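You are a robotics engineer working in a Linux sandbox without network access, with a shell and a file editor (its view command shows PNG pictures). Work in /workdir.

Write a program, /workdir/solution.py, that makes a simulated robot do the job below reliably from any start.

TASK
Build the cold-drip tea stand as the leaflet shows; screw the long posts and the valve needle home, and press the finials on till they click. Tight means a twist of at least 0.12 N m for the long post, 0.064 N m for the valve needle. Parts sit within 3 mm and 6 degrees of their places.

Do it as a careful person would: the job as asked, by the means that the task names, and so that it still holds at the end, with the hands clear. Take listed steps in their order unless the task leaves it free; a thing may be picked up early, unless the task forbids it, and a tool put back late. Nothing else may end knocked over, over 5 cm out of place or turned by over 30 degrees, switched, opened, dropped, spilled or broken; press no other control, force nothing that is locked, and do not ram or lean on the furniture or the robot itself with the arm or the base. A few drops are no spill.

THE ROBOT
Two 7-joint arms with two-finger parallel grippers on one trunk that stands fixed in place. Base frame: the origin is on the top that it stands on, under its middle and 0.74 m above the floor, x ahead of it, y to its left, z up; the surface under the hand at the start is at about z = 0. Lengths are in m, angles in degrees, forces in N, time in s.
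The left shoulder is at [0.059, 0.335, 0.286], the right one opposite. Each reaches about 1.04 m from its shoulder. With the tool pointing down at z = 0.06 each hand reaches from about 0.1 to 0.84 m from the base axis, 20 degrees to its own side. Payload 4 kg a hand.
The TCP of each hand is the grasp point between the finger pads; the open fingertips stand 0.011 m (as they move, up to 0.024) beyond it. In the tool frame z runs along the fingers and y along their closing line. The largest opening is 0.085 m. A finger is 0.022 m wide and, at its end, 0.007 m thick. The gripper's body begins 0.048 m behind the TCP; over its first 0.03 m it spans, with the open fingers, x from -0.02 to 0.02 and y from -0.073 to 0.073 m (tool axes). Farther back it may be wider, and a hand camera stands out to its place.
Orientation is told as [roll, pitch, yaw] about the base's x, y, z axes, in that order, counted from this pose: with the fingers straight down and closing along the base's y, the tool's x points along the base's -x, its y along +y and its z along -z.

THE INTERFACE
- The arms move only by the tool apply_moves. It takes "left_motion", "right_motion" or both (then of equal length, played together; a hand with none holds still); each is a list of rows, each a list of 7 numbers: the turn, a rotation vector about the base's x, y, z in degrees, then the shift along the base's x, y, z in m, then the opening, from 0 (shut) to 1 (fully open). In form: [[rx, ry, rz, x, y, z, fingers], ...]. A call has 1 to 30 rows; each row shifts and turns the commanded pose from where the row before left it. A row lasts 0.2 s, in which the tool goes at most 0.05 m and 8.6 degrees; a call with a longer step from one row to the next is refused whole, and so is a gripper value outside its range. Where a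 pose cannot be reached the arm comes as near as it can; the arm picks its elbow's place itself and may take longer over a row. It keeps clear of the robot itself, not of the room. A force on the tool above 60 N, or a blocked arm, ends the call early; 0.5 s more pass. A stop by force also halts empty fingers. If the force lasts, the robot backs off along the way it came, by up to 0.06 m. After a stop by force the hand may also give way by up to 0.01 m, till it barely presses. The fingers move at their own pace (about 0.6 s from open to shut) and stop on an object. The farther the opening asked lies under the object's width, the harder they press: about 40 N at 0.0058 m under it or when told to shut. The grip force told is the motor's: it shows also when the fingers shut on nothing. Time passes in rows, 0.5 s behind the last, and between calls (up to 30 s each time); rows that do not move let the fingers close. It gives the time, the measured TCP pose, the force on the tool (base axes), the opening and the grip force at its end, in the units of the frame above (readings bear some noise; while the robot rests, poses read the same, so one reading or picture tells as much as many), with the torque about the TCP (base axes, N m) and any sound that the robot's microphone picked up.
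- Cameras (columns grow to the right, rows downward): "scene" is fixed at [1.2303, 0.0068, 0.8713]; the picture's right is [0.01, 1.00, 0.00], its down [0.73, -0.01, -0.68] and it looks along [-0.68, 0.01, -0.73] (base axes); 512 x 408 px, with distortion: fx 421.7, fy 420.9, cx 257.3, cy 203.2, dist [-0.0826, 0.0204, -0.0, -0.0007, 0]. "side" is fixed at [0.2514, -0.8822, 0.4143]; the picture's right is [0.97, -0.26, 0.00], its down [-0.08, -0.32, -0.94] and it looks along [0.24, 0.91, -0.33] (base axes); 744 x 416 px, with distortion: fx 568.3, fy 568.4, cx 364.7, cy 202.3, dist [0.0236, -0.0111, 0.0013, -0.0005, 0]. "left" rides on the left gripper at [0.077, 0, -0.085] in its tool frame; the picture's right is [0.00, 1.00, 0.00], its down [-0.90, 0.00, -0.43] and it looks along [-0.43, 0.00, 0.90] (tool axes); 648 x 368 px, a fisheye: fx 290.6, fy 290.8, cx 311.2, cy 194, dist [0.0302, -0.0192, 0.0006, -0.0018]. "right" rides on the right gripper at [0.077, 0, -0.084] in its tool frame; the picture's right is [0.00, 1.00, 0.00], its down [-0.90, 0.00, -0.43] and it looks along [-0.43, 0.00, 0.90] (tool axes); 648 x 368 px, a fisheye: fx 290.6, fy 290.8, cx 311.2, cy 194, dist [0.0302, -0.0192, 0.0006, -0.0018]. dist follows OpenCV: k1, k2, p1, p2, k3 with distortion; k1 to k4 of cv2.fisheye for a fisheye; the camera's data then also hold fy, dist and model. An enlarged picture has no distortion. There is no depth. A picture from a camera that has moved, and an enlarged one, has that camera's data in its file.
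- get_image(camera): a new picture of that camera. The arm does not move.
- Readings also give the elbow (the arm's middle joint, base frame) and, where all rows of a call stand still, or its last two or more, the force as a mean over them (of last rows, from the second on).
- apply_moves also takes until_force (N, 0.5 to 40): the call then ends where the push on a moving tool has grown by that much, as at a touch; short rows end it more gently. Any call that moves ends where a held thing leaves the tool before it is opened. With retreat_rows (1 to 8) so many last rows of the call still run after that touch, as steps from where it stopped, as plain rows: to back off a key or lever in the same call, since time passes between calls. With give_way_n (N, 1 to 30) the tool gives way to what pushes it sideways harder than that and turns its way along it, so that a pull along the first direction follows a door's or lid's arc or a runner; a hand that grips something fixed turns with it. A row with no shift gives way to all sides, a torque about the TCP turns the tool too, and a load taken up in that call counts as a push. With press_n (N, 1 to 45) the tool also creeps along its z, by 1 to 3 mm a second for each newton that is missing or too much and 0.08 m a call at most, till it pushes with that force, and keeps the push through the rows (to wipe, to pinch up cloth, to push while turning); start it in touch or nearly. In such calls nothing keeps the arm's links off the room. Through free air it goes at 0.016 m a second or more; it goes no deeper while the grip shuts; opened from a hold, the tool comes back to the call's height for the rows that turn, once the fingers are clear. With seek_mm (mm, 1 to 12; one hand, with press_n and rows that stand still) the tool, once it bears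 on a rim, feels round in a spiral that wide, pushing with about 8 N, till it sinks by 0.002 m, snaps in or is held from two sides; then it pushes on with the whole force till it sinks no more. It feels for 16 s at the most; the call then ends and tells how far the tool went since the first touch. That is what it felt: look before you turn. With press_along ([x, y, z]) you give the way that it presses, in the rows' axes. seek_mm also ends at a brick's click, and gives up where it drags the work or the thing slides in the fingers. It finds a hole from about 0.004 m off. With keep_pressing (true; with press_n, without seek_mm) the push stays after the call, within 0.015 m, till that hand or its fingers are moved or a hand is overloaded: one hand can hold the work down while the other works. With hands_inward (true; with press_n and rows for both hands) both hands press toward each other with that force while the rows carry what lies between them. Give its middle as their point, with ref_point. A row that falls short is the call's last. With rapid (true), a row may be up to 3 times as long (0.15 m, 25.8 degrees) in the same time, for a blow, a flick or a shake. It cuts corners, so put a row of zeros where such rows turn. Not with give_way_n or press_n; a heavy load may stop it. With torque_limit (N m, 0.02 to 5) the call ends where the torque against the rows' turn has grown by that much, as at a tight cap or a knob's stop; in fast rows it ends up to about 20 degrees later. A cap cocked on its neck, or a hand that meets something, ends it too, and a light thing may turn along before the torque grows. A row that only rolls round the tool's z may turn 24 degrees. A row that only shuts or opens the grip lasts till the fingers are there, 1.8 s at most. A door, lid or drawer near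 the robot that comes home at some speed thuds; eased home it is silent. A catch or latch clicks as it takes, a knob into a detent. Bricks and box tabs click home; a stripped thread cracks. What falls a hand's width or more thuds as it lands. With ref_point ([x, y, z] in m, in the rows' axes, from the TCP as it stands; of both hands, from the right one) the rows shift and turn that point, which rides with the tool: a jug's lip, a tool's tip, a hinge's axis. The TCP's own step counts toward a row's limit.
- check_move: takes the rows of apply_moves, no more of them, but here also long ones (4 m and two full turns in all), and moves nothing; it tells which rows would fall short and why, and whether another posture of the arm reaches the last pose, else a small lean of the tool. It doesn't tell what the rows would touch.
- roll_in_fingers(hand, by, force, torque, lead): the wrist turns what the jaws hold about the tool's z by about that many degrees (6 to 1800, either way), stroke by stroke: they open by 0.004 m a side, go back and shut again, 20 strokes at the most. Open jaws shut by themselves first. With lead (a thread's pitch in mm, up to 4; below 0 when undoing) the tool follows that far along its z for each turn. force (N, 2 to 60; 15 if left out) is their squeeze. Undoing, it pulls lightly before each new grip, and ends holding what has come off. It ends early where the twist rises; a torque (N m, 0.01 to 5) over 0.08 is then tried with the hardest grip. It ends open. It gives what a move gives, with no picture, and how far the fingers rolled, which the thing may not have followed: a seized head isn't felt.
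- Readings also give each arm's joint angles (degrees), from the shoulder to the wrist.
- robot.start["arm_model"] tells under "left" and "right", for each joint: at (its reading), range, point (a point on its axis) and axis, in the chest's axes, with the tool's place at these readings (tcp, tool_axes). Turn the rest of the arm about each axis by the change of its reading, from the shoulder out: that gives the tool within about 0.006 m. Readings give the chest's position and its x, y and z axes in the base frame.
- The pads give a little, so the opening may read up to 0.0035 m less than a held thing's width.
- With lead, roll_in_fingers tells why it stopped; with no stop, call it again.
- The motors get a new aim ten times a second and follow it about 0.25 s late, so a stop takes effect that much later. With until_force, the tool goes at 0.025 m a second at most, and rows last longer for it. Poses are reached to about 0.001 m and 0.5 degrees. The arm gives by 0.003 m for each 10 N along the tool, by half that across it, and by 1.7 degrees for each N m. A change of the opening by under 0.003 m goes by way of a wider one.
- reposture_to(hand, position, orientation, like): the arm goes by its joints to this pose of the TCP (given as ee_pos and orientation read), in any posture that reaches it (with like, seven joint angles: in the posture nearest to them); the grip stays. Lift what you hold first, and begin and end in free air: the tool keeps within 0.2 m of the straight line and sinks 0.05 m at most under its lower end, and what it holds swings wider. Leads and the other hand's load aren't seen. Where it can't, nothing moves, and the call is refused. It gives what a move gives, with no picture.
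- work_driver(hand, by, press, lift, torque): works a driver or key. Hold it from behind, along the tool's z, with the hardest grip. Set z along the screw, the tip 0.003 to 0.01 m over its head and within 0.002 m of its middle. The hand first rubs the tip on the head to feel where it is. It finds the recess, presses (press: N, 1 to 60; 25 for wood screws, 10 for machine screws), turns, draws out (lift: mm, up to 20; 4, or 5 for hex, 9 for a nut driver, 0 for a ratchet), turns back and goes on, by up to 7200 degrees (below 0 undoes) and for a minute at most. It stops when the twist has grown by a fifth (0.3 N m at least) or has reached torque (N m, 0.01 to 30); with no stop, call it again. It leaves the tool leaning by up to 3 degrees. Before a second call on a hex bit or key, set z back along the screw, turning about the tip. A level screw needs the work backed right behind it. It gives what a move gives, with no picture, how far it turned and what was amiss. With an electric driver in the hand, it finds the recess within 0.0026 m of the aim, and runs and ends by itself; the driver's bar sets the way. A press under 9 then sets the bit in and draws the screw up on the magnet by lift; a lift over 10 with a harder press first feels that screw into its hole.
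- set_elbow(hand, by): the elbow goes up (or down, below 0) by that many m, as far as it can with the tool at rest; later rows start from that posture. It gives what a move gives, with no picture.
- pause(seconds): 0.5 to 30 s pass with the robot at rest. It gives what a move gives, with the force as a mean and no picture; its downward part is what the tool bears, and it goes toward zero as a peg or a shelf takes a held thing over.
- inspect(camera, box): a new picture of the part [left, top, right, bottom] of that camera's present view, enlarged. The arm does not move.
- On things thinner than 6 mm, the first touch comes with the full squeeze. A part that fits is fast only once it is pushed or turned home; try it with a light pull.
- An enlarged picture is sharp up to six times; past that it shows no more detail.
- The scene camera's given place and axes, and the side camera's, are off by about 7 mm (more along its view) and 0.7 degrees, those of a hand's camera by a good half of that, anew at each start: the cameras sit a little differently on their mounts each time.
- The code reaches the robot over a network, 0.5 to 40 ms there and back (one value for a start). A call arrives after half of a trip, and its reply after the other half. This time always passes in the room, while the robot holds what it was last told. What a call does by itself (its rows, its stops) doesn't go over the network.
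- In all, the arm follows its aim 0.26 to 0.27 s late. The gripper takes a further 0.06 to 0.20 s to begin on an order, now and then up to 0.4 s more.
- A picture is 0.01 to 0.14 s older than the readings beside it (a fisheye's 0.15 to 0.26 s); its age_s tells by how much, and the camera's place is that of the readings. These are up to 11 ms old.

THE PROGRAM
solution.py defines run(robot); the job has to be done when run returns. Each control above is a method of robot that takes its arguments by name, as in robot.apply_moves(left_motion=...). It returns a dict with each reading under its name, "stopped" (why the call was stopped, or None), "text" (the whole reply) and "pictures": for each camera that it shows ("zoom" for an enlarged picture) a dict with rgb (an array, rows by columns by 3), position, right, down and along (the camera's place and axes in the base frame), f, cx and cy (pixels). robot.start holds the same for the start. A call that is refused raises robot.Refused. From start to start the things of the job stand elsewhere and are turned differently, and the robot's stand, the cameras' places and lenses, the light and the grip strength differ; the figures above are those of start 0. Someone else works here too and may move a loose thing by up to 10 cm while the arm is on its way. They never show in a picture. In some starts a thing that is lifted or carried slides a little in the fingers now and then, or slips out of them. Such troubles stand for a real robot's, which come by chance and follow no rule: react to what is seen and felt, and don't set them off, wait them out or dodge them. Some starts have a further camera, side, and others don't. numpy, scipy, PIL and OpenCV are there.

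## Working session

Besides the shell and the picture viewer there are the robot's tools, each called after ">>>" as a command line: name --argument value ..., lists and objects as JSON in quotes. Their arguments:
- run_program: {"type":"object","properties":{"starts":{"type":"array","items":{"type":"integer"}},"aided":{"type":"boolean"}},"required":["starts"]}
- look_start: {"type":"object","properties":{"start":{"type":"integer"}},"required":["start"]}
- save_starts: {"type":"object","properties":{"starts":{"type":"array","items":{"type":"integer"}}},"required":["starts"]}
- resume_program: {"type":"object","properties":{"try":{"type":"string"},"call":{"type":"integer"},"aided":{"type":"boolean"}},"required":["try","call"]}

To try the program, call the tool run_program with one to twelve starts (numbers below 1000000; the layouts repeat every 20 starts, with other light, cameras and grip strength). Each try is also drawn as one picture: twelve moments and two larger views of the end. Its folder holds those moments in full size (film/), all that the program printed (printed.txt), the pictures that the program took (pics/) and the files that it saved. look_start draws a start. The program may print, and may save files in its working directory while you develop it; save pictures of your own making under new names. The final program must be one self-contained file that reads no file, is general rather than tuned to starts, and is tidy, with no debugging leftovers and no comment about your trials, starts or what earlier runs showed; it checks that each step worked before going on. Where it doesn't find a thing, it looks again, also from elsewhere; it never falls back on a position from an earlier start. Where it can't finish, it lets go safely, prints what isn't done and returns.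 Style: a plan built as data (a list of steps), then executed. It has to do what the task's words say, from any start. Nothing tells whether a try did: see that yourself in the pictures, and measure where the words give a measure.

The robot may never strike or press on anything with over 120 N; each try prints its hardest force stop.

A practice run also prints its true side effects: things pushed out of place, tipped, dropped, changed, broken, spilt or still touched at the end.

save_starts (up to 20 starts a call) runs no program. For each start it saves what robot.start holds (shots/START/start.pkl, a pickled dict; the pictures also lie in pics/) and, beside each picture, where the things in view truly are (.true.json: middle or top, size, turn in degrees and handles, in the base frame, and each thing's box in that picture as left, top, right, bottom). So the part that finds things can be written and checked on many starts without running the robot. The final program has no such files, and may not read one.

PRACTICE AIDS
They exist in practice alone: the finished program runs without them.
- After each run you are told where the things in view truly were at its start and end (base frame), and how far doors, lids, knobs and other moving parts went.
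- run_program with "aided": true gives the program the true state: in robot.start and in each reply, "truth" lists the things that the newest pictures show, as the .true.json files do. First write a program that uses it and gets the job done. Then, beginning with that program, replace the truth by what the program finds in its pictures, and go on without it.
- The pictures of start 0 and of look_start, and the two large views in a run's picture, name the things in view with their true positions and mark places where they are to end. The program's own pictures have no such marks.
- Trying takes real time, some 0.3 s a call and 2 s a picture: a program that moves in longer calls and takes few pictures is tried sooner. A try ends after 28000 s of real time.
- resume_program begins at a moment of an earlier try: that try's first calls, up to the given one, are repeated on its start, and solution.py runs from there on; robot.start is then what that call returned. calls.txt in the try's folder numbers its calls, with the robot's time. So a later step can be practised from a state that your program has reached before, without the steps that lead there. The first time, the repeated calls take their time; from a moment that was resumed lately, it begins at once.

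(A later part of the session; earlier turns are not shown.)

```bash
cd /workdir && cat src/m4_find.py
```

```text
# ---------------------------------------------------------------- finding things

MAT_TOP = 0.010
SURE, PLAIN = 0.38, 0.55  # scores from which a find is believed, and from which it is beyond doubt
LOOKALIKES = {"short post": "long post"}  # a part, and the larger one on which its shape fits too
PILLARS = np.array([[0.06, 0.33], [0.06, -0.33], [0.0, 0.0]])
WORK_AREA = np.array([[0.0, -0.55], [1.02, 0.62]])


def cells(low, high, step):
    """A grid of (x, y) points."""
    return np.stack(np.meshgrid(*(np.arange(a, b, step) for a, b in zip(low, high)), indexing="ij"), -1)


def at_height(xy, z):
    return np.concatenate([xy, np.broadcast_to(z, xy.shape[:-1])[..., None]], -1)


def agreement(views, maps, points):
    """The mean of the views' maps where they show the points."""
    total = weight = 0.0
    for view, values in zip(views, maps):
        uv = view.project(points)
        shown = view.shows(uv)
        total, weight = total + shown * view.read(values, uv), weight + shown
    return total / (weight + 0.1)


def flat_agreement(views, maps, grid, z):
    """The same for a whole grid at the height z."""
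    total = sum(view.lay_flat(values, grid, z) for view, values in zip(views, maps))
    return total / (sum(view.lay_flat(view.clear, grid, z) for view in views) + np.float32(0.1))


def colour_fit(shape, views, place):
    """How far the views show the shape's colours where it would be."""
    return np.concatenate([agreement(views, [view.likeness(look) for view in views], apply(place, points))
                           for look, points in shape.swatches.items()]).mean()


def certainty(shape, views, fit):
    """How surely the views show the shape where it was fitted, by its edges and its colours."""
    return fit.quality * np.sqrt(max(colour_fit(shape, views, fit.place), 0.3))


def contrast(views, maps, boards, half, widths):
    """For each pose of a board of that half size: how much higher the maps are just inside its border than outside."""
    line, ones = np.linspace(-1, 1, 14), np.ones(14)
    border = np.concatenate([np.c_[line, ones], np.c_[line, -ones], np.c_[ones, line], np.c_[-ones, line]])
    rings = at_height(np.array([border * (half + side * w * MM) for w in widths for side in (-1, 1)]), 0.0)
    points = np.array([apply(board, rings) for board in boards])
    return agreement(views, maps, points).mean(2) @ np.resize([1, -1], len(rings)) / len(widths)


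def climb(merit, state):
    """The best merit near the state, found by steps of about 1, and the state that has it."""
    options = {"initial_simplex": np.vstack([state, state + np.eye(len(state))]), "xatol": 0.05}
    best = minimize(lambda s: -merit(s), state, method="Nelder-Mead", options=options)
    return -best.fun, best.x


class Table:
    """The table's top and the blue mat on it."""

    STEP = 0.002

    def __init__(self, views):
        grid = cells(*WORK_AREA, self.STEP)
        blue = flat_agreement(views, [v.likeness(["mat"]) for v in views], grid, MAT_TOP)
        points = grid[self.largest_patch(blue > 0.5)]
        yaw = cv2.minAreaRect(np.float32(points))[2]
        low, high = np.percentile(points @ turn("z", yaw)[:2, :2], [0.3, 99.7], axis=0)
        maps = [cv2.GaussianBlur(v.likeness(["mat"]) - v.likeness(["table"]), (0, 0), 1) for v in views]

        def mat(state):
            """The mat's pose and half size, with its sides and its turn changed by the state."""
            ends = np.array([low, high]) + state[:4].reshape(2, 2) * 0.004
            return turn("z", yaw + state[4] / 2) @ shift(*ends.mean(0), MAT_TOP), (ends[1] - ends[0]) / 2

        _, best = climb(lambda s: contrast(views, maps, [mat(s)[0]], mat(s)[1], [2, 5])[0], np.zeros(5))
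        self.mat, self.half = mat(best)
        top = flat_agreement(views, [v.likeness(["mat", "table", "paper"]) for v in views], grid, 0.0)
        corners = cv2.convexHull(np.float32(grid[self.largest_patch(top > 0.6)]))[:, 0]
        self.inward = unit(np.roll(corners, -1, 0) - corners)[:, ::-1] * [-1, 1]
        self.edges = np.sum(corners * self.inward, 1)
        self.bare = np.any([v.lay_flat(v.likeness(["mat"]), grid, MAT_TOP) > 0.45 for v in views], 0) & (blue > 0.2)
        slab = Shape(Solid(rod(1, -30, 0), ("mat",), core=self.half / MM - 1))
        self.things = [Thing("table", np.eye(4), margin=0.0), Thing("mat", self.mat, slab, margin=0.0)]

    @staticmethod
    def largest_patch(mask):
        solid = cv2.morphologyEx(np.uint8(mask), cv2.MORPH_OPEN, np.ones((7, 7), np.uint8))
        _, labels, stats, _ = cv2.connectedComponentsWithStats(cv2.dilate(solid, np.ones((15, 15), np.uint8)))
        return (labels == 1 + stats[1:, cv2.CC_STAT_AREA].argmax()) & (solid > 0)

    def inset(self, xy):
        """How far inside the mat's border the points lie."""
        return np.min(self.half - np.abs((xy - self.mat[:2, 3]) @ self.mat[:2, :2]), -1)

    def account_for(self, thing):
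        """Counts the mat under and next to a thing that is known as bare."""
        grid = cells(*WORK_AREA, self.STEP)
        near = thing.shape.gap(apply(inverse(thing.pose), at_height(grid, MAT_TOP + MM))) < 0.014
        self.bare |= near & (self.inset(grid) > 0)

    def is_bare(self, xy):
        """Which of the points are on the mat and were seen with nothing unknown on them."""
        cell = np.clip(np.round((xy - WORK_AREA[0]) / self.STEP).astype(int), 0, np.array(self.bare.shape) - 1)
        return self.bare[cell[..., 0], cell[..., 1]]

    def outward(self, xy):
        """The way out over the mat's nearest border."""
        local = (xy - self.mat[:2, 3]) @ self.mat[:2, :2]
        side = np.argmin(self.half - np.abs(local))
        return self.mat[:3, side] * np.sign(local[side])

    def bears(self, xy):
        """Which of the points are places where a part could lie."""
        on_top = np.all(xy @ self.inward.T - self.edges > -0.01, -1)
        return on_top & (np.linalg.norm(xy[..., None, :] - PILLARS, axis=-1).min(-1) > 0.06)

    def off_the_brink(self, xy):
        """The way in from the table's nearest edge, and how far the point is short of a safe distance from it."""
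        gaps = self.inward @ xy - self.edges
        return np.r_[self.inward[gaps.argmin()], 0], 0.13 - gaps.min()


def find_leaflet(views):
    """The leaflet's leaning board, or None."""
    maps = [cv2.GaussianBlur(v.likeness(["paper"]) - v.likeness(["table", "mat", "floor"]), (0, 0), 1.5) for v in views]
    half = SHAPES["leaflet"].solids[0].core
    lean = shift(z=0.002) @ turn("x", 60) @ shift(y=half[1])

    def board(state):
        return standing([*state[:2] / 100, 0], state[2]) @ lean

    spots, guesses = cells((0.05, -0.5), (0.9, 0.6), 0.015).reshape(-1, 2), []
    for yaw in range(0, 360, 5):
        behind, turned = turn("z", yaw)[:2, 1], turn("z", yaw) @ lean
        feet = spots[spots @ behind < 0.15]
        feet = feet[agreement(views, maps, at_height(feet + behind * 0.02, 0.035)) > 0]
        if len(feet):
            scores = contrast(views, maps, [moved(turned, [*foot, 0]) for foot in feet], half, [18, 60])
            guesses.append((scores.max(), np.r_[feet[scores.argmax()] * 100, yaw]))
    fits = [climb(lambda s: contrast(views, maps, [board(s)], half, [4, 12])[0], state)
            for _, state in sorted(guesses, key=lambda guess: -guess[0])[:6]]
    score, state = max(fits, key=lambda fit: fit[0], default=(0, None))
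    return Thing("leaflet", board(state), margin=6 * MM, score=score) if score > 0.25 else None


def lies(name):
    """The ways in which the part may lie: its axes, and how unusual that is."""
    if name in OBLONG:
        return [(turn("z", yaw), 0.0) for yaw in range(0, 180, 5)]
    if name == "coaster":
        return [(np.eye(4), 0.0)]
    odd = {"lid": (), "spreader": (30, 130), "strainer": (76,), "finial": (30, 90, 158)}.get(name, (30, 60, 90))
    inverted = [] if "post" in name else [(turn("x", 180), 0.15 if name == "beaker" else 0.05)]
    return [(np.eye(4), 0.0), *inverted,
            *((turn("z", yaw) @ turn("y", tilt), 0.04 if tilt > 70 else 0.08)
              for tilt in odd for yaw in range(0, 360, 15))]


def settled(shape, place, floor):
    """The pose raised or lowered till the part's lowest point is at the height of floor."""
    return moved(place, UP * (floor - apply(place, shape.point)[:, 2].min()))


def tipped(shape, place, axis, degrees):
    """The pose turned about the part's middle."""
    middle = apply(place, shape.middle)
    return shift(*middle) @ turn(axis, degrees) @ shift(*-middle) @ place


class Rest(NamedTuple):
    """A way for a part to rest: its pose, the height of what it rests on, and how unusual that way is."""
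    place: np.ndarray
    floor: float
    level: bool
    unusual: float


class Search:
    """Looks for parts in some views, over a region; what is found is not taken for another part again."""

    def __init__(self, views, table, low, high, step, screens):
        self.views, self.table, self.step, self.screens = views, table, step, screens
        self.grid = cells(low, high, step)
        self.on_mat, self.mat_level = table.inset(self.grid) > 0, round(MAT_TOP / step)
        self.possible = np.float32([table.bears(row) for row in self.grid]) * self.nearness(self.grid)
        self.claimed = [np.zeros_like(view.clear) for view in views]
        self.taken = []

    def nearness(self, xy):
        """Parts are less likely far from the mat."""
        return np.clip(1.4 + 4 * self.table.inset(xy), 0.4, 1)

    def claim(self, thing):
        """Leaves the pixels of a known thing out of further searches."""
        self.taken.append(thing)
        for solid in thing.shape.solids:
            if not solid.hole:
                points = apply(thing.pose, solid.edges()[:, 0])
                for view, mask in zip(self.views, self.claimed):
                    view.paint(mask, points, 1, 2)

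    def maps(self, look):
        return [view.likeness(look) * (1 - np.float32(0.7) * mask) for view, mask in zip(self.views, self.claimed)]

    def colour_peaks(self, name, maps):
        """Yields the poses in which the part's colours fit best: score, spot, how unusual, pose."""
        shape, cell = SHAPES[name], np.array([self.step, self.step, MAT_TOP / self.mat_level])
        pad, (rows, cols) = int(shape.reach / self.step) + 2, self.on_mat.shape

        def plane(look, level):
            return flat_agreement(self.views, maps[look], self.grid, level * cell[2])

        @cache
        def layer(look, level):
            return np.pad(np.where(self.on_mat, plane(look, level + self.mat_level), plane(look, level)), pad)

        for axes, unusual in lies(name):
            place = settled(shape, axes @ shift(*-shape.middle), 0.005 if name == "shelf" else 0.0)
            swatches = [(look, *at) for look, points in shape.swatches.items()
                        for at in np.round(apply(place, points) / cell).astype(int)]
            score = sum(layer(look, level)[pad + i:pad + i + rows, pad + j:pad + j + cols]
                        for look, i, j, level in swatches) * self.possible / len(swatches)
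            for _ in range(4):
                i, j = np.unravel_index(score.argmax(), score.shape)
                yield score[i, j] - unusual, self.grid[i, j], unusual, moved(place, [*self.grid[i, j], 0])
                score[max(i - 6, 0):i + 7, max(j - 6, 0):j + 7] = 0

    def guesses(self, name, maps, count, apart):
        """The best of the colour peaks, so many degrees apart where they are on the same spot."""
        peaks, chosen = sorted(self.colour_peaks(name, maps), key=lambda peak: -peak[0]), []
        for score, spot, unusual, place in peaks:
            peers = [c for c in chosen if bool(c[1]) == bool(unusual)]
            twins = [c for c in peers if np.linalg.norm(c[0] - spot) < 0.025]
            alike = any(angle(c[2][:3, 2], place[:3, 2]) < apart for c in twins)
            if score > max(0.12, 0.5 * peaks[0][0]) and len(peers) < (count if unusual else 3) and not alike:
                chosen.append((spot, unusual, place))
        return chosen

    def rests(self, name, spot, unusual, place):
        """The ways in which a guess may rest."""
        shape, inset = SHAPES[name], self.table.inset(spot)
        level = abs(place[2, 2]) > 0.99 and name != "needle"
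        on_mat, on_table = inset > -shape.radius - 0.005, inset < (0.005 if level else shape.radius)
        for floor in [0.0] * int(on_table) + [MAT_TOP] * int(on_mat) + [2 * MAT_TOP] * (name == "shelf"):
            yield Rest(place, floor, level, unusual)
        if on_mat and inset < shape.radius and level:
            border = np.cross(UP, self.table.outward(spot))
            for tilt in (14, 27):
                yield Rest(tipped(shape, place, border, tilt), 0.0, False, unusual + 0.05)

    def refine(self, shape, rest, views, reach):
        """Fits the part to the edges in the views, as it rests on its floor."""
        give = 0 if rest.level else 8
        place = best_shift(shape, views, settled(shape, rest.place, rest.floor), np.eye(3), reach, self.screens)
        place = fit_pose(shape, views, place, [3, 3, give / 6, give, give, 8], screens=self.screens,
                         spreads=(reach / MM / 4, 2, 1.5) if give or shape.radius > 0.05 else (1.5,)).place
        place = settled(shape, place, rest.floor)
        fits = [fit_pose(shape, [view], place, [2, 2, give / 12, give / 3, give / 3, 2], spreads=(1.2, 0.8, 0.6),
                         screens=self.screens) for view in views]
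        return Fit(fits[0].place, *np.mean([fit[1:] for fit in fits], 0))

    def judge(self, name, maps, rest, reach):
        """The score, from 0 to 1, of a way to rest, and that way as it fits the nearest views best."""
        shape, middle = SHAPES[name], apply(rest.place, SHAPES[name].middle)
        views = sorted((v for v in self.views if np.mean(v.shows(v.project(apply(rest.place, shape.point)))) > 0.6),
                       key=lambda v: np.linalg.norm(v.eye - middle))[:3]
        if not views:
            return 0.0, rest
        place, quality, _ = self.refine(shape, rest, views, reach)
        if name in LOOKALIKES and quality > SURE:
            rival = self.refine(SHAPES[LOOKALIKES[name]], rest._replace(place=place), views, reach / 4)
            quality *= rival.quality < quality + 0.2
        colour = np.concatenate([agreement(self.views, maps[look], apply(place, points))
                                 for look, points in shape.swatches.items()]).mean()
        likely = (1 - rest.unusual) * self.nearness(place[:2, 3]) * self.plausible(name, place, rest.floor)
        return np.sqrt(colour) * quality * likely, rest._replace(place=place)

    def find(self, name, count=6, apart=40, reach=0.012, enough=0.6, turns=()):
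        """The best pose for the part and its score; it looks no further once that is enough.

        The best pose is fitted again after each of the turns.
        """
        maps = {look: self.maps(look) for look in SHAPES[name].swatches}
        score, best = 0.0, None
        for guess in self.guesses(name, maps, count, apart):
            trials = [self.judge(name, maps, rest, reach) for rest in self.rests(name, *guess)]
            score, best = max([(score, best), *trials], key=itemgetter(0))
            if score > enough:
                break
        for degrees in turns if 0 < score <= enough and not best.level else ():
            turned = best._replace(place=tipped(SHAPES[name], best.place, "z", degrees))
            score, best = max((score, best), self.judge(name, maps, turned, reach), key=itemgetter(0))
        return best and best.place, score

    def study(self, name):
        """The same for close views; for a small part, nearly every way to lie is tried."""
        count, apart = (60, 10) if SHAPES[name].reach < 0.03 else (12, 40)
        return self.find(name, count, apart, reach=0.008, enough=0.8, turns=(0, 10, -10, 10, -10, 0))

    def assign(self, parts, least):
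        """Finds the parts, the surest first, so that none is given the place of another."""
        queue = [(-1.0, k, part) for k, part in enumerate(parts)]
        while queue:
            before, k, part = heapq.heappop(queue)
            part.lose()
            place, score = self.find(part.name)
            if score > least and (score > PLAIN or not queue or score >= -queue[0][0]):
                part.pose, part.score = place, score
                self.claim(part)
            elif score > least or before == -1.0:
                heapq.heappush(queue, (-score, k, part))

    def plausible(self, name, place, floor):
        """Less than 1 for a pose that is inside the mat or another thing, or that hangs in the air."""
        shape = SHAPES[name]
        inside, points = apply(place, np.concatenate(list(shape.swatches.values()))), apply(place, shape.point)
        clash = any(np.mean(t.shape.gap(apply(inverse(t.pose), inside)) < -MM) > 0.1 for t in self.taken)
        sunk = np.max(np.minimum(self.table.inset(points[:, :2]), MAT_TOP - points[:, 2])) > 0.005
        hangs = floor > 0 and self.table.inset(apply(place, shape.middle)[:2]) < -0.006
        return 0.0 if clash else 0.7 if sunk or hangs else 1.0
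```

```bash
cd /workdir && cat src/m5_arm.py src/m6_ways.py
```

```text
# ---------------------------------------------------------------- arms

FELL_SHORT = "it fell short"


class Kinematics:
    """One arm's joints, to foresee how it follows a path of its tool."""

    UPPER_ARM, FOREARM, HAND = 0.42, 0.315, 0.3095
    EASY_RANGE = np.radians([(-165, 165), (-20, 115), (-110, 110), (6, 141), (-120, 120), (12, 114), (-163, 163)])

    def __init__(self, start, hand):
        model = start["arm_model"][hand]
        chest = pose(np.array(start["chest axes"]).T, start["chest position"])
        self.zero = np.radians(model["at"])
        self.points = apply(chest, model["point"])
        self.shoulder = self.points[1]
        self.axes = unit(np.array(model["axis"]) @ chest[:3, :3].T)
        self.tool = chest @ pose(Rotation.from_matrix(np.array(model["tool_axes"]).T).as_matrix(), model["tcp"])
        self.twists = np.zeros((7, 4, 4))
        self.twists[:, :3, :3] = np.cross(np.eye(3), self.axes[:, None])
        self.twists[:, :3, 3] = np.cross(self.points, self.axes)
        self.squares = self.twists @ self.twists

    def forward(self, joints):
        """The tool's pose, and a point on and the direction of each joint's axis."""
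        q = (joints - self.zero)[:, None, None]
        links = np.eye(4) + np.sin(q) * self.twists + (1 - np.cos(q)) * self.squares
        for k in range(1, 7):
            links[k] = links[k - 1] @ links[k]
        points = np.einsum("kij,kj->ki", links[:, :3, :3], self.points) + links[:, :3, 3]
        return links[6] @ self.tool, points, np.einsum("kij,kj->ki", links[:, :3, :3], self.axes)

    def step(self, joints, goal):
        """The least change of the joints towards goal, and how far off the tool was."""
        tool, points, axes = self.forward(joints)
        spin = goal[:3, :3] @ tool[:3, :3].T
        error = np.r_[goal[:3, 3] - tool[:3, 3], 0.15 * (spin - spin.T)[[2, 0, 1], [1, 2, 0]]]
        slopes = np.c_[np.cross(axes, tool[:3, 3] - points), 0.3 * axes].T
        return slopes.T @ np.linalg.solve(slopes @ slopes.T + 1e-4 * np.eye(6), error), np.linalg.norm(error)

    def trace(self, joints, path):
        """The joints at each pose of the path, or None if the arm would not get through."""
        low = np.minimum(self.EASY_RANGE[:, 0], joints - 0.02)
        high = np.maximum(self.EASY_RANGE[:, 1], joints + 0.02)
        postures = []
        for goal in path:
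            for _ in range(4):
                change, error = self.step(joints, goal)
                joints = joints + change
                if error < 0.01:
                    break
            if error > 0.01 or np.any(joints < low) or np.any(joints > high):
                return None
            postures.append(joints)
        return postures

    def bones(self, joints):
        """Points along the arm's middle line, from the upper arm to the wrist."""
        chain = self.forward(joints)[1][2:6]
        return np.concatenate([np.linspace(a, b, 4)[1:] for a, b in itertools.pairwise(chain)])

    def strain(self, tool):
        """How hard it is for the arm to hold its tool so; infinite where it cannot."""
        to_wrist = tool[:3, 3] - self.HAND * tool[:3, 2] - self.shoulder
        span = np.linalg.norm(to_wrist)
        if not 0.26 < span < 0.727:
            return np.inf
        out = to_wrist / span
        along = (self.UPPER_ARM ** 2 - self.FOREARM ** 2 + span ** 2) / (2 * span)
        elbow = along * out + np.sqrt(self.UPPER_ARM ** 2 - along ** 2) * unit(UP - out[2] * out)
        forearm, way = unit(to_wrist - elbow), tool[:3, 2]
        bend = angle(forearm, way)
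        roll = angle(way - forearm * (way @ forearm), forearm * (elbow @ forearm) - elbow)
        spin = angle(tool[:3, 0], forearm - way * (way @ forearm))
        if not 14 < bend < 114 or roll > 115:
            return np.inf
        return (span + 25 * max(span - 0.68, 0.3 - span, 0) + max(bend - 104, 28 - bend, 0) / 8
                + max(roll - 60, 0) / 40 + max(spin - 125, 0) / 25)


class Arm:
    """One arm with its hand and camera; tool is the pose that it measures, aim the one it has with nothing pushing."""

    HOME_JOINTS = np.radians([-17, 16, 0, 72, 0, 92, 0])
    GIVE = 0.35 * MM  # how far the aim lies beyond the tool for each newton of a push

    def __init__(self, robot, hand):
        self.robot, self.hand = robot, hand
        self.side = 1 if hand == "left" else -1
        self.model, self.camera, self.lens = Kinematics(robot.start, hand), Camera(), robot.start["pictures"][hand]
        self.read(robot.start)
        self.aim, self.opening = self.tool, WIDEST
        self.lens_pose = inverse(self.tool) @ camera_pose(self.lens)
        self.load = self.held = self.gripped_at = None
        self.clicked = False
        self.home = self.model.forward(self.HOME_JOINTS)[0]

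    def call(self, control, **arguments):
        try:
            reply = getattr(self.robot, control)(**arguments)
        except self.robot.Refused as refusal:
            raise Trouble(f"the robot refused a call ({refusal})") from None
        self.clicked |= any(sound in str(reply.get("heard")) for sound in ("snap", "click"))
        return reply

    def read(self, reply):
        def reading(name):
            return reply[f"{self.hand}_{name}"]

        axes = Rotation.from_euler("xyz", reading("orientation"), degrees=True).as_matrix()
        self.tool = pose(axes, reading("ee_pos")) @ DOWN
        self.joints = np.radians(reading("joint angles"))
        self.width, self.force = reading("grip_width"), np.array(reading("force"))

    @property
    def azimuth(self):
        return heading(self.aim @ DOWN)

    @property
    def roll(self):
        """How far the wrist is rolled about the tool's z from the middle of its range, in degrees."""
        return np.degrees(self.joints[6]) * np.sign(self.model.axes[6] @ self.model.tool[:3, 2])

    def cloud(self):
        return tool_cloud(self.width, self.load.shape, self.held) if self.load else tool_cloud(self.opening)

    def is_home(self):
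        return distance(self.aim, self.home) < 5 * MM

    def motion(self, path):
        """The rows for a path, as the argument of apply_moves or check_move."""
        opening = min(self.opening / WIDEST, 1)
        return {f"{self.hand}_motion": [np.r_[turn_between(a, b), b[:3, 3] - a[:3, 3], opening].tolist()
                                        for a, b in itertools.pairwise([self.aim, *path])]}

    def can_follow(self, path):
        """Asks the robot whether it reaches every pose of the path."""
        every = len(path) // 29 + 1
        reply = self.call("check_move", **self.motion([*path[every - 1:-1:every], path[-1]]))
        return "fall short" not in reply["text"]

    def follow(self, path, **options):
        """Moves through the poses, one a row; returns why the robot stopped early, or None."""
        for first in range(0, len(path), 30):
            stopped = self.play(path[first:first + 30], **options)
            astray = distance(self.tool, self.aim) > 0.011 or np.linalg.norm(turn_between(self.tool, self.aim)) > 3
            if astray and not stopped and "press_n" not in options:
                stopped = self.play(glide(self.aim, self.tool)[:30]) or FELL_SHORT
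                self.aim = self.tool
            if stopped:
                return stopped
        return None

    def play(self, path, **options):
        """The same for a path that takes one call."""
        reply = self.call("apply_moves", **self.motion(path), **options)
        self.read(reply)
        stopped = reply["stopped"]
        if stopped and "on the row's line" in stopped:
            self.aim = min(glide_through([self.aim, *path], 0.4 * MM), key=lambda p: distance(p, self.tool))
        elif stopped:
            self.aim = self.tool
        elif "press_n" in options:
            self.aim = moved(path[-1], UP * (self.tool[2, 3] - path[-1][2, 3] - self.GIVE * self.force[2]))
        else:
            self.aim = path[-1]
        if self.load and (self.width < 4 * MM or "left the tool" in str(stopped)):
            self.load.lose()
            self.load = None
            raise Trouble("it slipped out of the fingers")
        return stopped

    def travel(self, path, **options):
        """Follows a path through free air, and comes to rest."""
        stopped = self.follow([*path, path[-1]], **options)
        if stopped == FELL_SHORT and distance(self.tool, path[-1]) < 0.07:
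            stopped = self.follow(glide(self.aim, path[-1], 0.02))
        if stopped and (stopped != FELL_SHORT or distance(self.tool, path[-1]) > 0.015):
            raise Trouble(f"the {self.hand} arm did not get through ({stopped})")

    def rise_to(self, height):
        """Goes straight up to that height, or as far as the arm reaches."""
        path = glide(self.aim, moved(self.aim, UP * max(height - self.aim[2, 3], 0)), 0.01)
        while len(path) > 3 and self.model.trace(self.joints, path) is None:
            path.pop()
        if height > self.aim[2, 3]:
            self.travel(path)

    def creep(self, *goals, force=4.0, step=0.005):
        """Goes slowly through the goals till it feels a push; returns whether it did."""
        return bool(self.follow(glide_through([self.aim, *goals], step), until_force=force))

    def home_in(self, first, *goals, **options):
        """The same, making up at the first goal for most of what the tool is off its aim."""
        if self.creep(first):
            return True
        self.aim = moved(self.aim, 0.6 * (self.tool - self.aim)[:3, 3])
        return self.creep(*goals, **options)

    def centre_load(self, point):
        """Nudges the load sideways till its foot is over the point, as far as it yields."""
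        for _ in range(3):
            offset = (point - (self.tool @ self.held)[:3, 3]) * [1, 1, 0]
            if np.linalg.norm(offset) < 0.7 * MM or self.creep(moved(self.aim, 0.8 * offset), force=2.5):
                break

    def press(self, force, **options):
        """Pushes straight down with that force; returns why the robot stopped, or None."""
        return self.follow([self.aim] * 5, press_n=force, press_along=[0, 0, -1], **options)

    def twist(self, degrees, pace, force, torque):
        """Pushes along the tool and turns it clockwise; returns how far, and whether the torque was reached."""
        start = self.tool
        path = [self.aim @ turn("z", max(a, 0)) for a in np.arange(-3 * pace, degrees + 0.1, pace)[:30]]
        stopped = self.follow(path, press_n=force, torque_limit=torque)
        return (heading(inverse(start) @ self.tool) + 60) % 360 - 60, "torque grew" in str(stopped)

    def grip(self, part):
        """Shuts the fingers; returns whether they hold the part, else opens them again."""
        opening, self.opening = self.opening, 0.0
        self.follow([self.aim] * 2)
        if abs(self.width - part.width + MM) < 4 * MM:
            self.load, self.gripped_at = part, self.tool
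        else:
            self.let_go(opening)
        return self.load is part

    def let_go(self, opening=None):
        """Opens the fingers, and eases any downward push of the arm."""
        self.load, self.opening = None, opening or min(self.width + 0.012, WIDEST)
        self.follow([moved(self.aim, UP * (self.tool - self.aim)[2, 3])] * 2)
        self.aim = self.tool

    def unwind(self):
        """From home or from high up, goes by the joints to the home posture, in the middle of their ranges."""
        if np.abs(self.joints - self.HOME_JOINTS).max() > np.radians(20):
            angles = Rotation.from_matrix((self.home @ DOWN)[:3, :3]).as_euler("xyz", degrees=True)
            self.read(self.call("reposture_to", hand=self.hand, position=self.home[:3, 3].tolist(),
                                orientation=angles.tolist(), like=np.degrees(self.HOME_JOINTS).tolist()))
            self.aim = self.tool

    def look(self, point, radius):
        """An enlarged picture of what lies within radius of the point."""
        seen = apply(inverse(self.tool @ self.lens_pose), point)
        focal, size = self.lens["f"], np.array(self.lens["rgb"].shape[1::-1])
        half = np.clip(focal * np.arctan(radius / np.linalg.norm(seen)), 60, 200)
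        centre = unit(seen[:2]) * np.radians(angle(seen, UP)) * focal + [self.lens["cx"], self.lens["cy"]]
        centre = np.clip(centre, [half, 30], size - [half, 30])
        extent = np.minimum(half, np.minimum(centre, size - centre))
        reply = self.call("inspect", camera=self.hand, box=np.r_[centre - extent, centre + extent].tolist())
        picture = dict(reply["pictures"]["zoom"], position=(self.tool @ self.lens_pose)[:3, 3])
        return View(picture, self.camera, self.tool, self.width)
# ---------------------------------------------------------------- ways and grasps

STANDOFF = 0.065
CRUISE = 0.15
ARM_RADIUS = 0.055


def cheapest(options, *surcharges):
    """Yields the options, given as (cost, option), by rising cost; surcharges are worked out only as needed."""
    heap = sorted((cost, k, 0, option) for k, (cost, option) in enumerate(options) if cost < np.inf)
    while heap:
        cost, k, stage, option = heapq.heappop(heap)
        if stage == len(surcharges):
            yield cost, option
            continue
        cost += surcharges[stage](option)
        if cost < np.inf:
            heapq.heappush(heap, (cost, k, stage + 1, option))


def column(foot, height, step=0.02):
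    """Poses from height above foot down to it."""
    return [moved(foot, UP * z) for z in np.linspace(height, 0, int(height / step) + 2)]


def ways(start, goal, cruise):
    """Paths from start to goal that rise, cross over and come down, the plainest first."""
    a, b = start[:3, 3], goal[:3, 3]
    swing = unit(np.cross(start[:3, 2], goal[:3, 2])) * np.radians(angle(start[:3, 2], goal[:3, 2]))
    twist = heading(inverse(nudged(start, np.r_[0, 0, 0, swing])) @ goal)
    across, near = unit(np.cross(UP, b - a)), np.linalg.norm((b - a)[:2]) < 0.08
    levels = [0.0] * int(near) + [cruise] + [z for z in (0.24, 0.3, 0.36, 0.42, 0.48) if z > cruise + 0.02] + [0.0]
    bends = [(0, 1, 0), (0.35, 1, 0), (0, 0.65, 0), (0.35, 0.65, 0), (0.3, 0.7, 0.15), (0.3, 0.7, -0.15)]
    for level, (first, last, aside), spin in itertools.product(levels, bends, (twist, twist - 360 * np.sign(twist))):
        vias = [(np.maximum(a + s * (b - a), [-np.inf, -np.inf, level]) + aside * across, s) for s in (first, last)]
        path, degrees = [], abs(spin) + np.degrees(np.linalg.norm(swing))
        for (p, s), (q, t) in itertools.pairwise([(a, 0), *vias, (b, 1)]):
            count = int(np.ceil(max(np.linalg.norm(q - p) / 0.04, degrees * (t - s) / 8) - 1e-6))
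            for share in np.linspace(0, 1, count + 1)[bool(not path):] if count else ():
                done = s + share * (t - s)
                path.append(nudged(start @ turn("z", spin * done), np.r_[p + share * (q - p) - a, swing * done]))
        yield spin, path or [goal]


def sidesteps(start):
    """Poses near start, from which there may be a way out of a tight spot."""
    return [moved(start, turn("z", way)[:3, 0] * reach + UP * 0.01) for reach in (0.05, 0.12)
            for way in range(0, 360, 45)]


class Room:
    """The things that an arm has to keep clear of; it may come nearer to them by slack."""

    FAR = 0.02

    def __init__(self, things, slack=0.0):
        self.things, self.slack = things, slack
        corners = [apply(thing.pose, thing.shape.hull) for thing in things]
        self.low = np.array([c.min(0) - t.margin for c, t in zip(corners, things)]) - 1.5 * self.FAR
        self.high = np.array([c.max(0) + t.margin for c, t in zip(corners, things)]) + 1.5 * self.FAR

    def gaps(self, points, radii, extra=0.0):
        """Yields each thing near the balls, and how much room is left between them and it."""
        points, radii = points.reshape(-1, 3), np.broadcast_to(radii, points.shape[:-1]).ravel()
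        low, high = self.low - extra, self.high + extra
        for k in np.flatnonzero(np.all((low < points.max(0)) & (high > points.min(0)), 1)):
            thing, near = self.things[k], np.flatnonzero(points[:, 2] < high[k, 2])
            near = near[np.all((points[near] > low[k]) & (points[near] < high[k]), 1)]
            if len(near):
                gaps = thing.shape.gap(apply(inverse(thing.pose), points[near])) - radii[near]
                yield thing, gaps.min() - thing.margin + self.slack

    def clearance(self, poses, cloud):
        return [gap for _, gap in self.gaps(np.array([apply(p, cloud[:, :3]) for p in poses]), cloud[:, 3])]

    def crowding(self, poses, cloud):
        """A cost that grows as the cloud, at these poses, comes near to things; infinite if it meets one."""
        gaps = np.array(self.clearance(poses, cloud))
        return np.inf if np.any(gaps < 0) else np.sum(np.maximum(1 - gaps / 0.015, 0) ** 2)

    def route(self, model, joints, start, goal, cloud, then=(), accept=None):
        """A free path to goal from which the arm can go on through the poses then, and its last joints."""
        cruise = CRUISE - min(np.min(cloud[:, :3] @ p[2, :3]) for p in (start, goal))
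        ends = [min(self.clearance([p], cloud), default=self.FAR) - 2 * MM for p in (start, goal)]
        grazed = [thing for thing, gap in self.gaps(model.bones(joints), ARM_RADIUS, extra=0.04) if gap < 0]
        stuck = Counter()
        for spin, path in ways(start, goal, cruise):
            if stuck[spin] > 7:
                continue
            postures = model.trace(joints, [*path, *then])
            if postures is None:
                stuck[spin] += 1
            elif (self.hand_passes([start, *path], cloud, ends) and self.arm_passes(model, postures, grazed)
                  and (not accept or accept([*path, *then]))):
                return path, postures[-1]
        return None

    def hand_passes(self, path, cloud, ends):
        """Whether the cloud keeps a safe gap all along; near the ends the gap there is enough."""
        points = np.array([apply(p, cloud[:, :3]) for p in path])
        points = np.concatenate([points, (points[1:] + points[:-1]) / 2])
        safe = 0.015
        for end, gap in zip((points[0], points[len(path) - 1]), ends):
            safe = np.minimum(safe, gap + 0.2 * np.linalg.norm(points - end, axis=2))
        return all(gap > 0 for _, gap in self.gaps(points, cloud[:, 3] + safe))

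    def arm_passes(self, model, postures, grazed):
        """Whether the arm keeps clear of all things but those that it is near to already."""
        bones = np.array([model.bones(joints) for joints in postures[::2] + postures[-1:]])
        return all(gap > 0 or thing in grazed for thing, gap in self.gaps(bones, ARM_RADIUS, extra=0.04))


@dataclass
class Grasp:
    """A way to take a part: its pose (spun to suit), its pose in the tool's frame, and the fingers' opening."""
    place: np.ndarray
    held: np.ndarray
    opening: float
    tilt: float
    from_home: bool = False  # whether the arm has to set out from home

    @property
    def tool(self):
        return self.place @ inverse(self.held)


@cache
def pad_places(name, tilt, up):
    """For a hand that leans by tilt from the part's axis: its axes, the places of its TCP that hold, and how well.

    up is the direction in the part's frame that points up as it is put down.
    """
    width, low, high, lowest = np.array(GRIPS[name]) * MM
    tip, axes, hull = fingertip(width), (turn("y", tilt) @ DOWN)[:3, :3], SHAPES[name].hull
    tcp = np.insert(cells((-0.012, low - 0.02), (0.0121, high + 0.03), 0.0005).reshape(-1, 2)[::3], 1, 0, 1)
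    tcp -= (tip - 0.008) * axes[:, 2]
    on_pad = (UP * np.linspace(low, high, 24)[:, None] - tcp[:, None]) @ axes
    touching = (np.abs(on_pad[..., 0]) < PAD_HALF_WIDTH - 2 * MM) & (np.abs(on_pad[..., 2] - tip + 0.016) < 0.016)
    contact, share = touching.mean(1) * (high - low), touching / (touching.sum(1, keepdims=True) + 1e-6)
    floor = lowest if up[2] > 0.9 else np.min(hull @ up) + 2 * MM
    fits = ((contact > min(4 * MM, 0.6 * (high - low)))
            & (np.min(hull @ axes[:, 2]) - tcp @ axes[:, 2] > -PALM)
            & (tcp @ up + np.min(finger_ends(width) @ axes.T @ up) > floor))
    merit = (np.minimum(contact / min(0.028, high - low), 1)
             - np.sum(share * (25 * np.abs(on_pad[..., 0]) + 0.3 * (on_pad[..., 2] > tip - 3 * MM)), 1))
    return pose(axes), tcp[fits], merit[fits]


def grasps(part, tilts, up, table):
    """Yields (cost, Grasp) for hands that lean by the tilts from the part's axis, from all sides."""
    width, low, high, _ = np.array(GRIPS[part.name]) * MM
    level = np.degrees(np.arctan2(part.pose[2, 1], part.pose[2, 0]))
    spins = (0, 180) if part.name == "shelf" else level + np.arange(0, 360, 15)
    ends = (1, -1) if high - low > 0.05 and part.tilt > 30 else (1,)
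    for tilt in tilts:
        axes, tcp, merit = pad_places(part.name, tilt, tuple(np.round(up, 3)))
        for spin, spare in itertools.product(spins, (0.018, 0.01)):
            place, opening = part.pose @ turn("z", spin), min(width + spare, WIDEST)
            tool = place @ axes
            lean = angle(tool[:3, 2], -UP)
            if lean > 58 or not len(tcp):
                continue
            tips = np.concatenate([finger_ends(width), finger_ends(opening)]) @ tool[:3, :3].T
            tips = apply(place, tcp)[:, None] + tips
            clear = np.all(tips[..., 2] > MAT_TOP * (table.inset(tips[..., :2]) > -3 * MM) + 1.5 * MM, 1)
            for end in ends if clear.any() else ():
                best = np.where(clear, merit + end * tcp[:, 2], -np.inf).argmax()
                cost = (lean + abs(tilt)) / 35 + 2 * (1 - merit[best]) + 2 * abs(tool[2, 1])
                yield (cost + 0.7 * (spare < 0.015) + 0.5 * (end < 0),
                       Grasp(place, inverse(moved(axes, tcp[best])), opening, tilt))


def viewpoints(arm, target, azimuth, reach, side, slant=0):
    """Yields (cost, tool pose) from which the camera sees the target from about that far, that side and aslant."""
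    outward = unit((target - arm.model.shoulder) * [1, 1, 0])
    for lean, spin, extra in itertools.product((0, 15, -15, 30, 45), (0, 25, -25, 50, -50), (0, 0.06, 0.15)):
        axes = turn(np.cross(outward, UP), lean) @ turn("z", azimuth + side + spin) @ DOWN @ turn("y", -slant)
        tool = shift(*target) @ axes @ shift(-0.04, 0, 0.085 - reach - extra)
        yield abs(lean) / 20 + abs(spin) / 30 + extra * 12 + arm.model.strain(tool), tool
```

```bash
cd /workdir && cat src/m7_cell.py
```

```text
# ---------------------------------------------------------------- the work place

SEARCH_ORDER = ("plinth", "shelf", "dripper", "spreader", "needle", "coaster", "long post", "beaker", "lid",
                "short post", "strainer", "tank", "finial")
FAR_STATIONS = ((0.4, -90), (0.29, 0), (0.31, 90))
NEAR_STATIONS = ((0.17, 90), (0.17, 0), (0.17, -90))
STUDY_STATIONS = ((0.2, 0), (0.21, 70, 25), (0.21, 170, 25))
ABOVE_ALL = 0.46


class Bench:
    """What is known of the work place, and how the arms get about in it and look at it."""

    def __init__(self, robot):
        self.arms = [Arm(robot, hand) for hand in HANDS]
        self.table = self.leaflet = None
        self.loose, self.built, self.kept_free = [], [], []
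        self.fixtures = [Thing("mast", np.eye(4)),
                         *(Thing("pillar", shift(*arm.model.shoulder[:2])) for arm in self.arms)]

    def things(self):
        """All that is known to stand on the table."""
        carried = [arm.load for arm in self.arms]
        return [t for t in (self.leaflet, *self.loose, *self.built, *self.fixtures)
                if t and t.score and t not in carried]

    def near(self, part, reach):
        """The loose parts within reach of the part, which is the first of them."""
        gaps = {thing: np.linalg.norm(thing.middle - part.middle) for thing in self.loose if thing.score}
        return sorted((thing for thing in gaps if gaps[thing] < reach), key=gaps.get)

    def room(self, arm, without=None, others_home=True, slack=0.0):
        """What the arm has to keep clear of."""
        things = [t for t in self.things() if t is not without] + (self.table.things if self.table else [])
        for other in self.arms:
            if other is not arm:
                joints = other.HOME_JOINTS if others_home else other.joints
                hand = apply(other.model.forward(joints)[0], thinned(hand_cloud(85)[:, :3], 0.07))
                things += [Thing("joint", shift(*p), margin=0.01) for p in (*other.model.bones(joints), *hand)]
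        return Room(things, slack)

    def move(self, arm, goal, then=()):
        """Takes the arm to goal by a free way, if there is one from which it can go on through the poses then."""
        room = self.room(arm, others_home=False)
        route = room.route(arm.model, arm.joints, arm.aim, goal, arm.cloud(), then, arm.can_follow)
        if route:
            arm.travel(route[0])
        return bool(route)

    def park(self, arm):
        """Takes the arm home, where it is clear of the work; out of a tight spot by a step aside or from above."""
        room, cloud = self.room(arm, others_home=False), arm.cloud()

        def goes_home():
            return any(self.move(arm, arm.home @ turn("z", spin)) for spin in (0, 90, -90, 180))

        def goes_by(aside):
            first = room.route(arm.model, arm.joints, arm.aim, aside, cloud)
            onward = first and room.route(arm.model, first[1], aside, arm.home, cloud)
            return onward and self.move(arm, aside) and goes_home()

        if not (arm.is_home() or goes_home() or any(goes_by(aside) for aside in sidesteps(arm.aim))):
            arm.creep(moved(arm.aim, UP * max(ABOVE_ALL - arm.aim[2, 3], 0)))
            if not goes_home() and arm.tool[2, 3] < ABOVE_ALL - 0.02:
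                raise Trouble(f"the {arm.hand} arm finds no way home")
        arm.unwind()

    def make_way_for(self, arm):
        for other in self.arms:
            if other is not arm:
                self.park(other)

    def view(self, arm, target, radius, tools):
        """A picture of the target from the best of the tool's poses, or None if the arm gets to none."""
        room, cloud = self.room(arm), arm.cloud() + [0, 0, 0, 0.015]
        options = cheapest(tools, lambda tool: room.crowding([tool], cloud))
        for _, tool in itertools.islice(options, 12):
            self.make_way_for(arm)
            if self.move(arm, tool):
                return arm.look(target, radius)
        return None

    def views(self, arm, target, radius, stations, azimuth):
        """Pictures of the target from those of the stations (distance, turn, slant) that the arm gets to."""
        views = (self.view(arm, target, radius, viewpoints(arm, target, azimuth, *station)) for station in stations)
        return [view for view in views if view]

    def overview(self, round_):
        """Pictures of the whole work area, taken from other places in each round."""
        views = []
        for arm in sorted(self.arms, key=Arm.is_home):
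            arm.opening = WIDEST if arm.aim[2, 3] > 0.3 else arm.opening
            azimuth, y = ((180, 0.18), (20, 0.12), (100, 0.26))[round_]
            for x in (0.2, 0.46, 0.72):
                views += self.views(arm, np.array([x, y * arm.side, 0]), 1.0, [(0.445, 0)], azimuth * arm.side)
        return views

    def get_bearings(self, names):
        """Finds the mat, the leaflet and the plinth, calibrates the hands' cameras on it, and finds the parts."""
        for arm in self.arms:
            arm.rise_to(0.37)
        views = []
        for round_ in range(3):
            views += self.overview(round_)
            for arm in self.arms:
                arm.camera.mat_colour = mat_colour([view for view in views if view.camera is arm.camera])
            self.table, self.leaflet = Table(views), find_leaflet(views)
            place, score = self.search(views, *WORK_AREA, step=0.006).find("plinth", reach=0.02)
            plinth = Thing("plinth", place)
            if self.leaflet and score > 0.15 and all(self.calibrate_on(arm, plinth, FAR_STATIONS) for arm in self.arms):
                break
        else:
            raise Trouble("the plinth or the leaflet is not to be seen")
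        for view in views:
            view.mask_hand()
        self.table, self.leaflet = Table(views), find_leaflet(views) or self.leaflet
        self.loose = [plinth, *(Thing(name, score=0.0) for name in names if name != "plinth")]
        self.take_stock(views)
        for part in self.loose:
            part.known = part.score > SURE and part.stands_plainly
            if part.score:
                self.table.account_for(part)
            if part.known and part.name == "needle":
                self.fixtures.append(Thing("holder", standing(part.pose[:3, 3])))

    def calibrate_on(self, arm, plinth, stations):
        """Learns how the arm's camera sits on its mount; returns whether it saw the plinth well enough."""
        views = self.views(arm, plinth.pose[:3, 3], 0.14, stations, heading(arm.home @ DOWN))
        if len(views) < 2:
            return False
        place = calibrate(arm.camera, views, best_shift(plinth.shape, views[:1], plinth.pose, np.eye(3), 0.02))
        if place is not None:
            plinth.pose = place
        return place is not None

    def search(self, views, low, high, step=0.004, known=()):
        """A search of that region, which leaves out the leaflet, the stand and the known things."""
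        search = Search(views, self.table, low, high, step, [(t.shape, t.pose) for t in self.built])
        for thing in filter(None, (self.leaflet, *self.built, *known)):
            search.claim(thing)
        return search

    def take_stock(self, views=()):
        """Finds the loose parts that are lost or were moved, looking from more and more places."""
        views = list(views)
        for round_ in range(3):
            if round_ or not views:
                views += self.overview(round_)
            lost = [part for part in self.loose
                    if round_ == 2 or part.score <= SURE or colour_fit(part.shape, views, part.pose) < 0.15]
            search = self.search(views, *WORK_AREA, known=[part for part in self.loose if part not in lost])
            search.assign(sorted(lost, key=lambda part: SEARCH_ORDER.index(part.name)), 0.5 * SURE)
            for part in lost:
                if 0 < part.score <= (SURE if part.tilt < 6 else PLAIN):
                    self.study(part)
            if all(part.score for part in self.loose):
                return

    def study(self, part):
        """Looks at a part closely from three sides to tell how it lies, or that it is gone."""
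        views = []
        for arm in sorted(self.arms, key=lambda arm: np.linalg.norm(arm.model.shoulder - part.middle)
                          + 0.3 * arm.is_home()):
            if len(views) < 2:
                views += self.views(arm, part.middle, part.shape.reach + 0.04, STUDY_STATIONS, arm.azimuth)
        others = [thing for thing in self.loose if thing is not part and thing.score > SURE]
        spot, half = part.middle[:2], max(0.04, part.shape.reach)
        part.lose()
        if views:
            place, score = self.search(views, spot - half, spot + half, 0.002, others).study(part.name)
            if score > SURE:
                part.pose, part.score, part.known = place, score, True

    def confirm(self, arm, part):
        """Measures a part's place from just above it; returns whether it is there."""
        view = arm.look(part.middle, part.shape.reach + 0.02)
        screens = [(t.shape, t.pose) for t in self.things()
                   if t is not part and t.name in GRIPS and np.linalg.norm(t.middle - part.middle) < 0.2]
        give = 0 if part.tilt < 1 else 3
        place = best_shift(part.shape, [view], part.pose, np.eye(3), 0.008, screens)
        fit = fit_pose(part.shape, [view], place, [2, 2, 0.3, give, give, 2], screens=screens,
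                       spreads=(2, 1.5, 1, 0.6, 0.4))
        part.known = certainty(part.shape, [view], fit) > SURE
        if part.known:
            part.pose = fit.place
        return part.known

    def candidates(self, name):
        """The loose parts of that kind of which it is clear how they lie."""
        parts = [part for part in self.loose if part.name == name]
        for last in (False, True):
            if not all(part.score for part in parts):
                self.take_stock()
            for part in parts:
                if part.score and not any(twin.known for twin in parts):
                    self.study(part)
            known = [part for part in parts if part.known]
            if known and (last or all(part.score for part in parts)):
                return known
        raise Trouble("it is not to be seen")

    def free_spots(self, part, lie, suits=None):
        """Some places on the bare mat where the part could be set down with the axes lie: (cost, pose)."""
        lie = settled(part.shape, lie @ shift(*-part.shape.middle), MAT_TOP)
        room = Room([thing for thing in self.things() if thing is not part] + self.kept_free)
        body = apply(lie, part.shape.hull)
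        cloud = np.c_[body, np.full(len(body), 0.018)]
        rim = cv2.convexHull(np.float32(body[:, :2]))
        under = cells(body.min(0)[:2] - 0.004, body.max(0)[:2] + 0.004, 0.003).reshape(-1, 2)
        under = at_height(under[[cv2.pointPolygonTest(rim, tuple(p), True) > -0.004 for p in under]], MAT_TOP + MM)

        def blocked(place):
            return 0 if np.all(self.table.is_bare(apply(place, under)[:, :2])) else np.inf

        spots = cells(*WORK_AREA, 0.015).reshape(-1, 2)
        spots = spots[self.table.inset(spots) > 0.02]
        yaws = range(0, 360 if lie[2, 2] < 0.9 else 180 if part.name in OBLONG else 1, 15)
        options = [(8 * np.linalg.norm(spot - [0.42, 0]), standing([*spot, 0], yaw)) for spot in spots for yaw in yaws]
        found = []
        for cost, place in cheapest(options, blocked, lambda place: 2 * room.crowding([place], cloud)):
            fresh = all(distance(place, other) > 0.04 or angle(place[:3, 0], other[:3, 0]) > 25 for _, other in found)
            if fresh and (not suits or suits(place @ lie)):
                found.append((cost, place))
            if len(found) == (8 if len(yaws) == 1 else 20):
                break
        return [(cost, place @ lie) for cost, place in found]
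```

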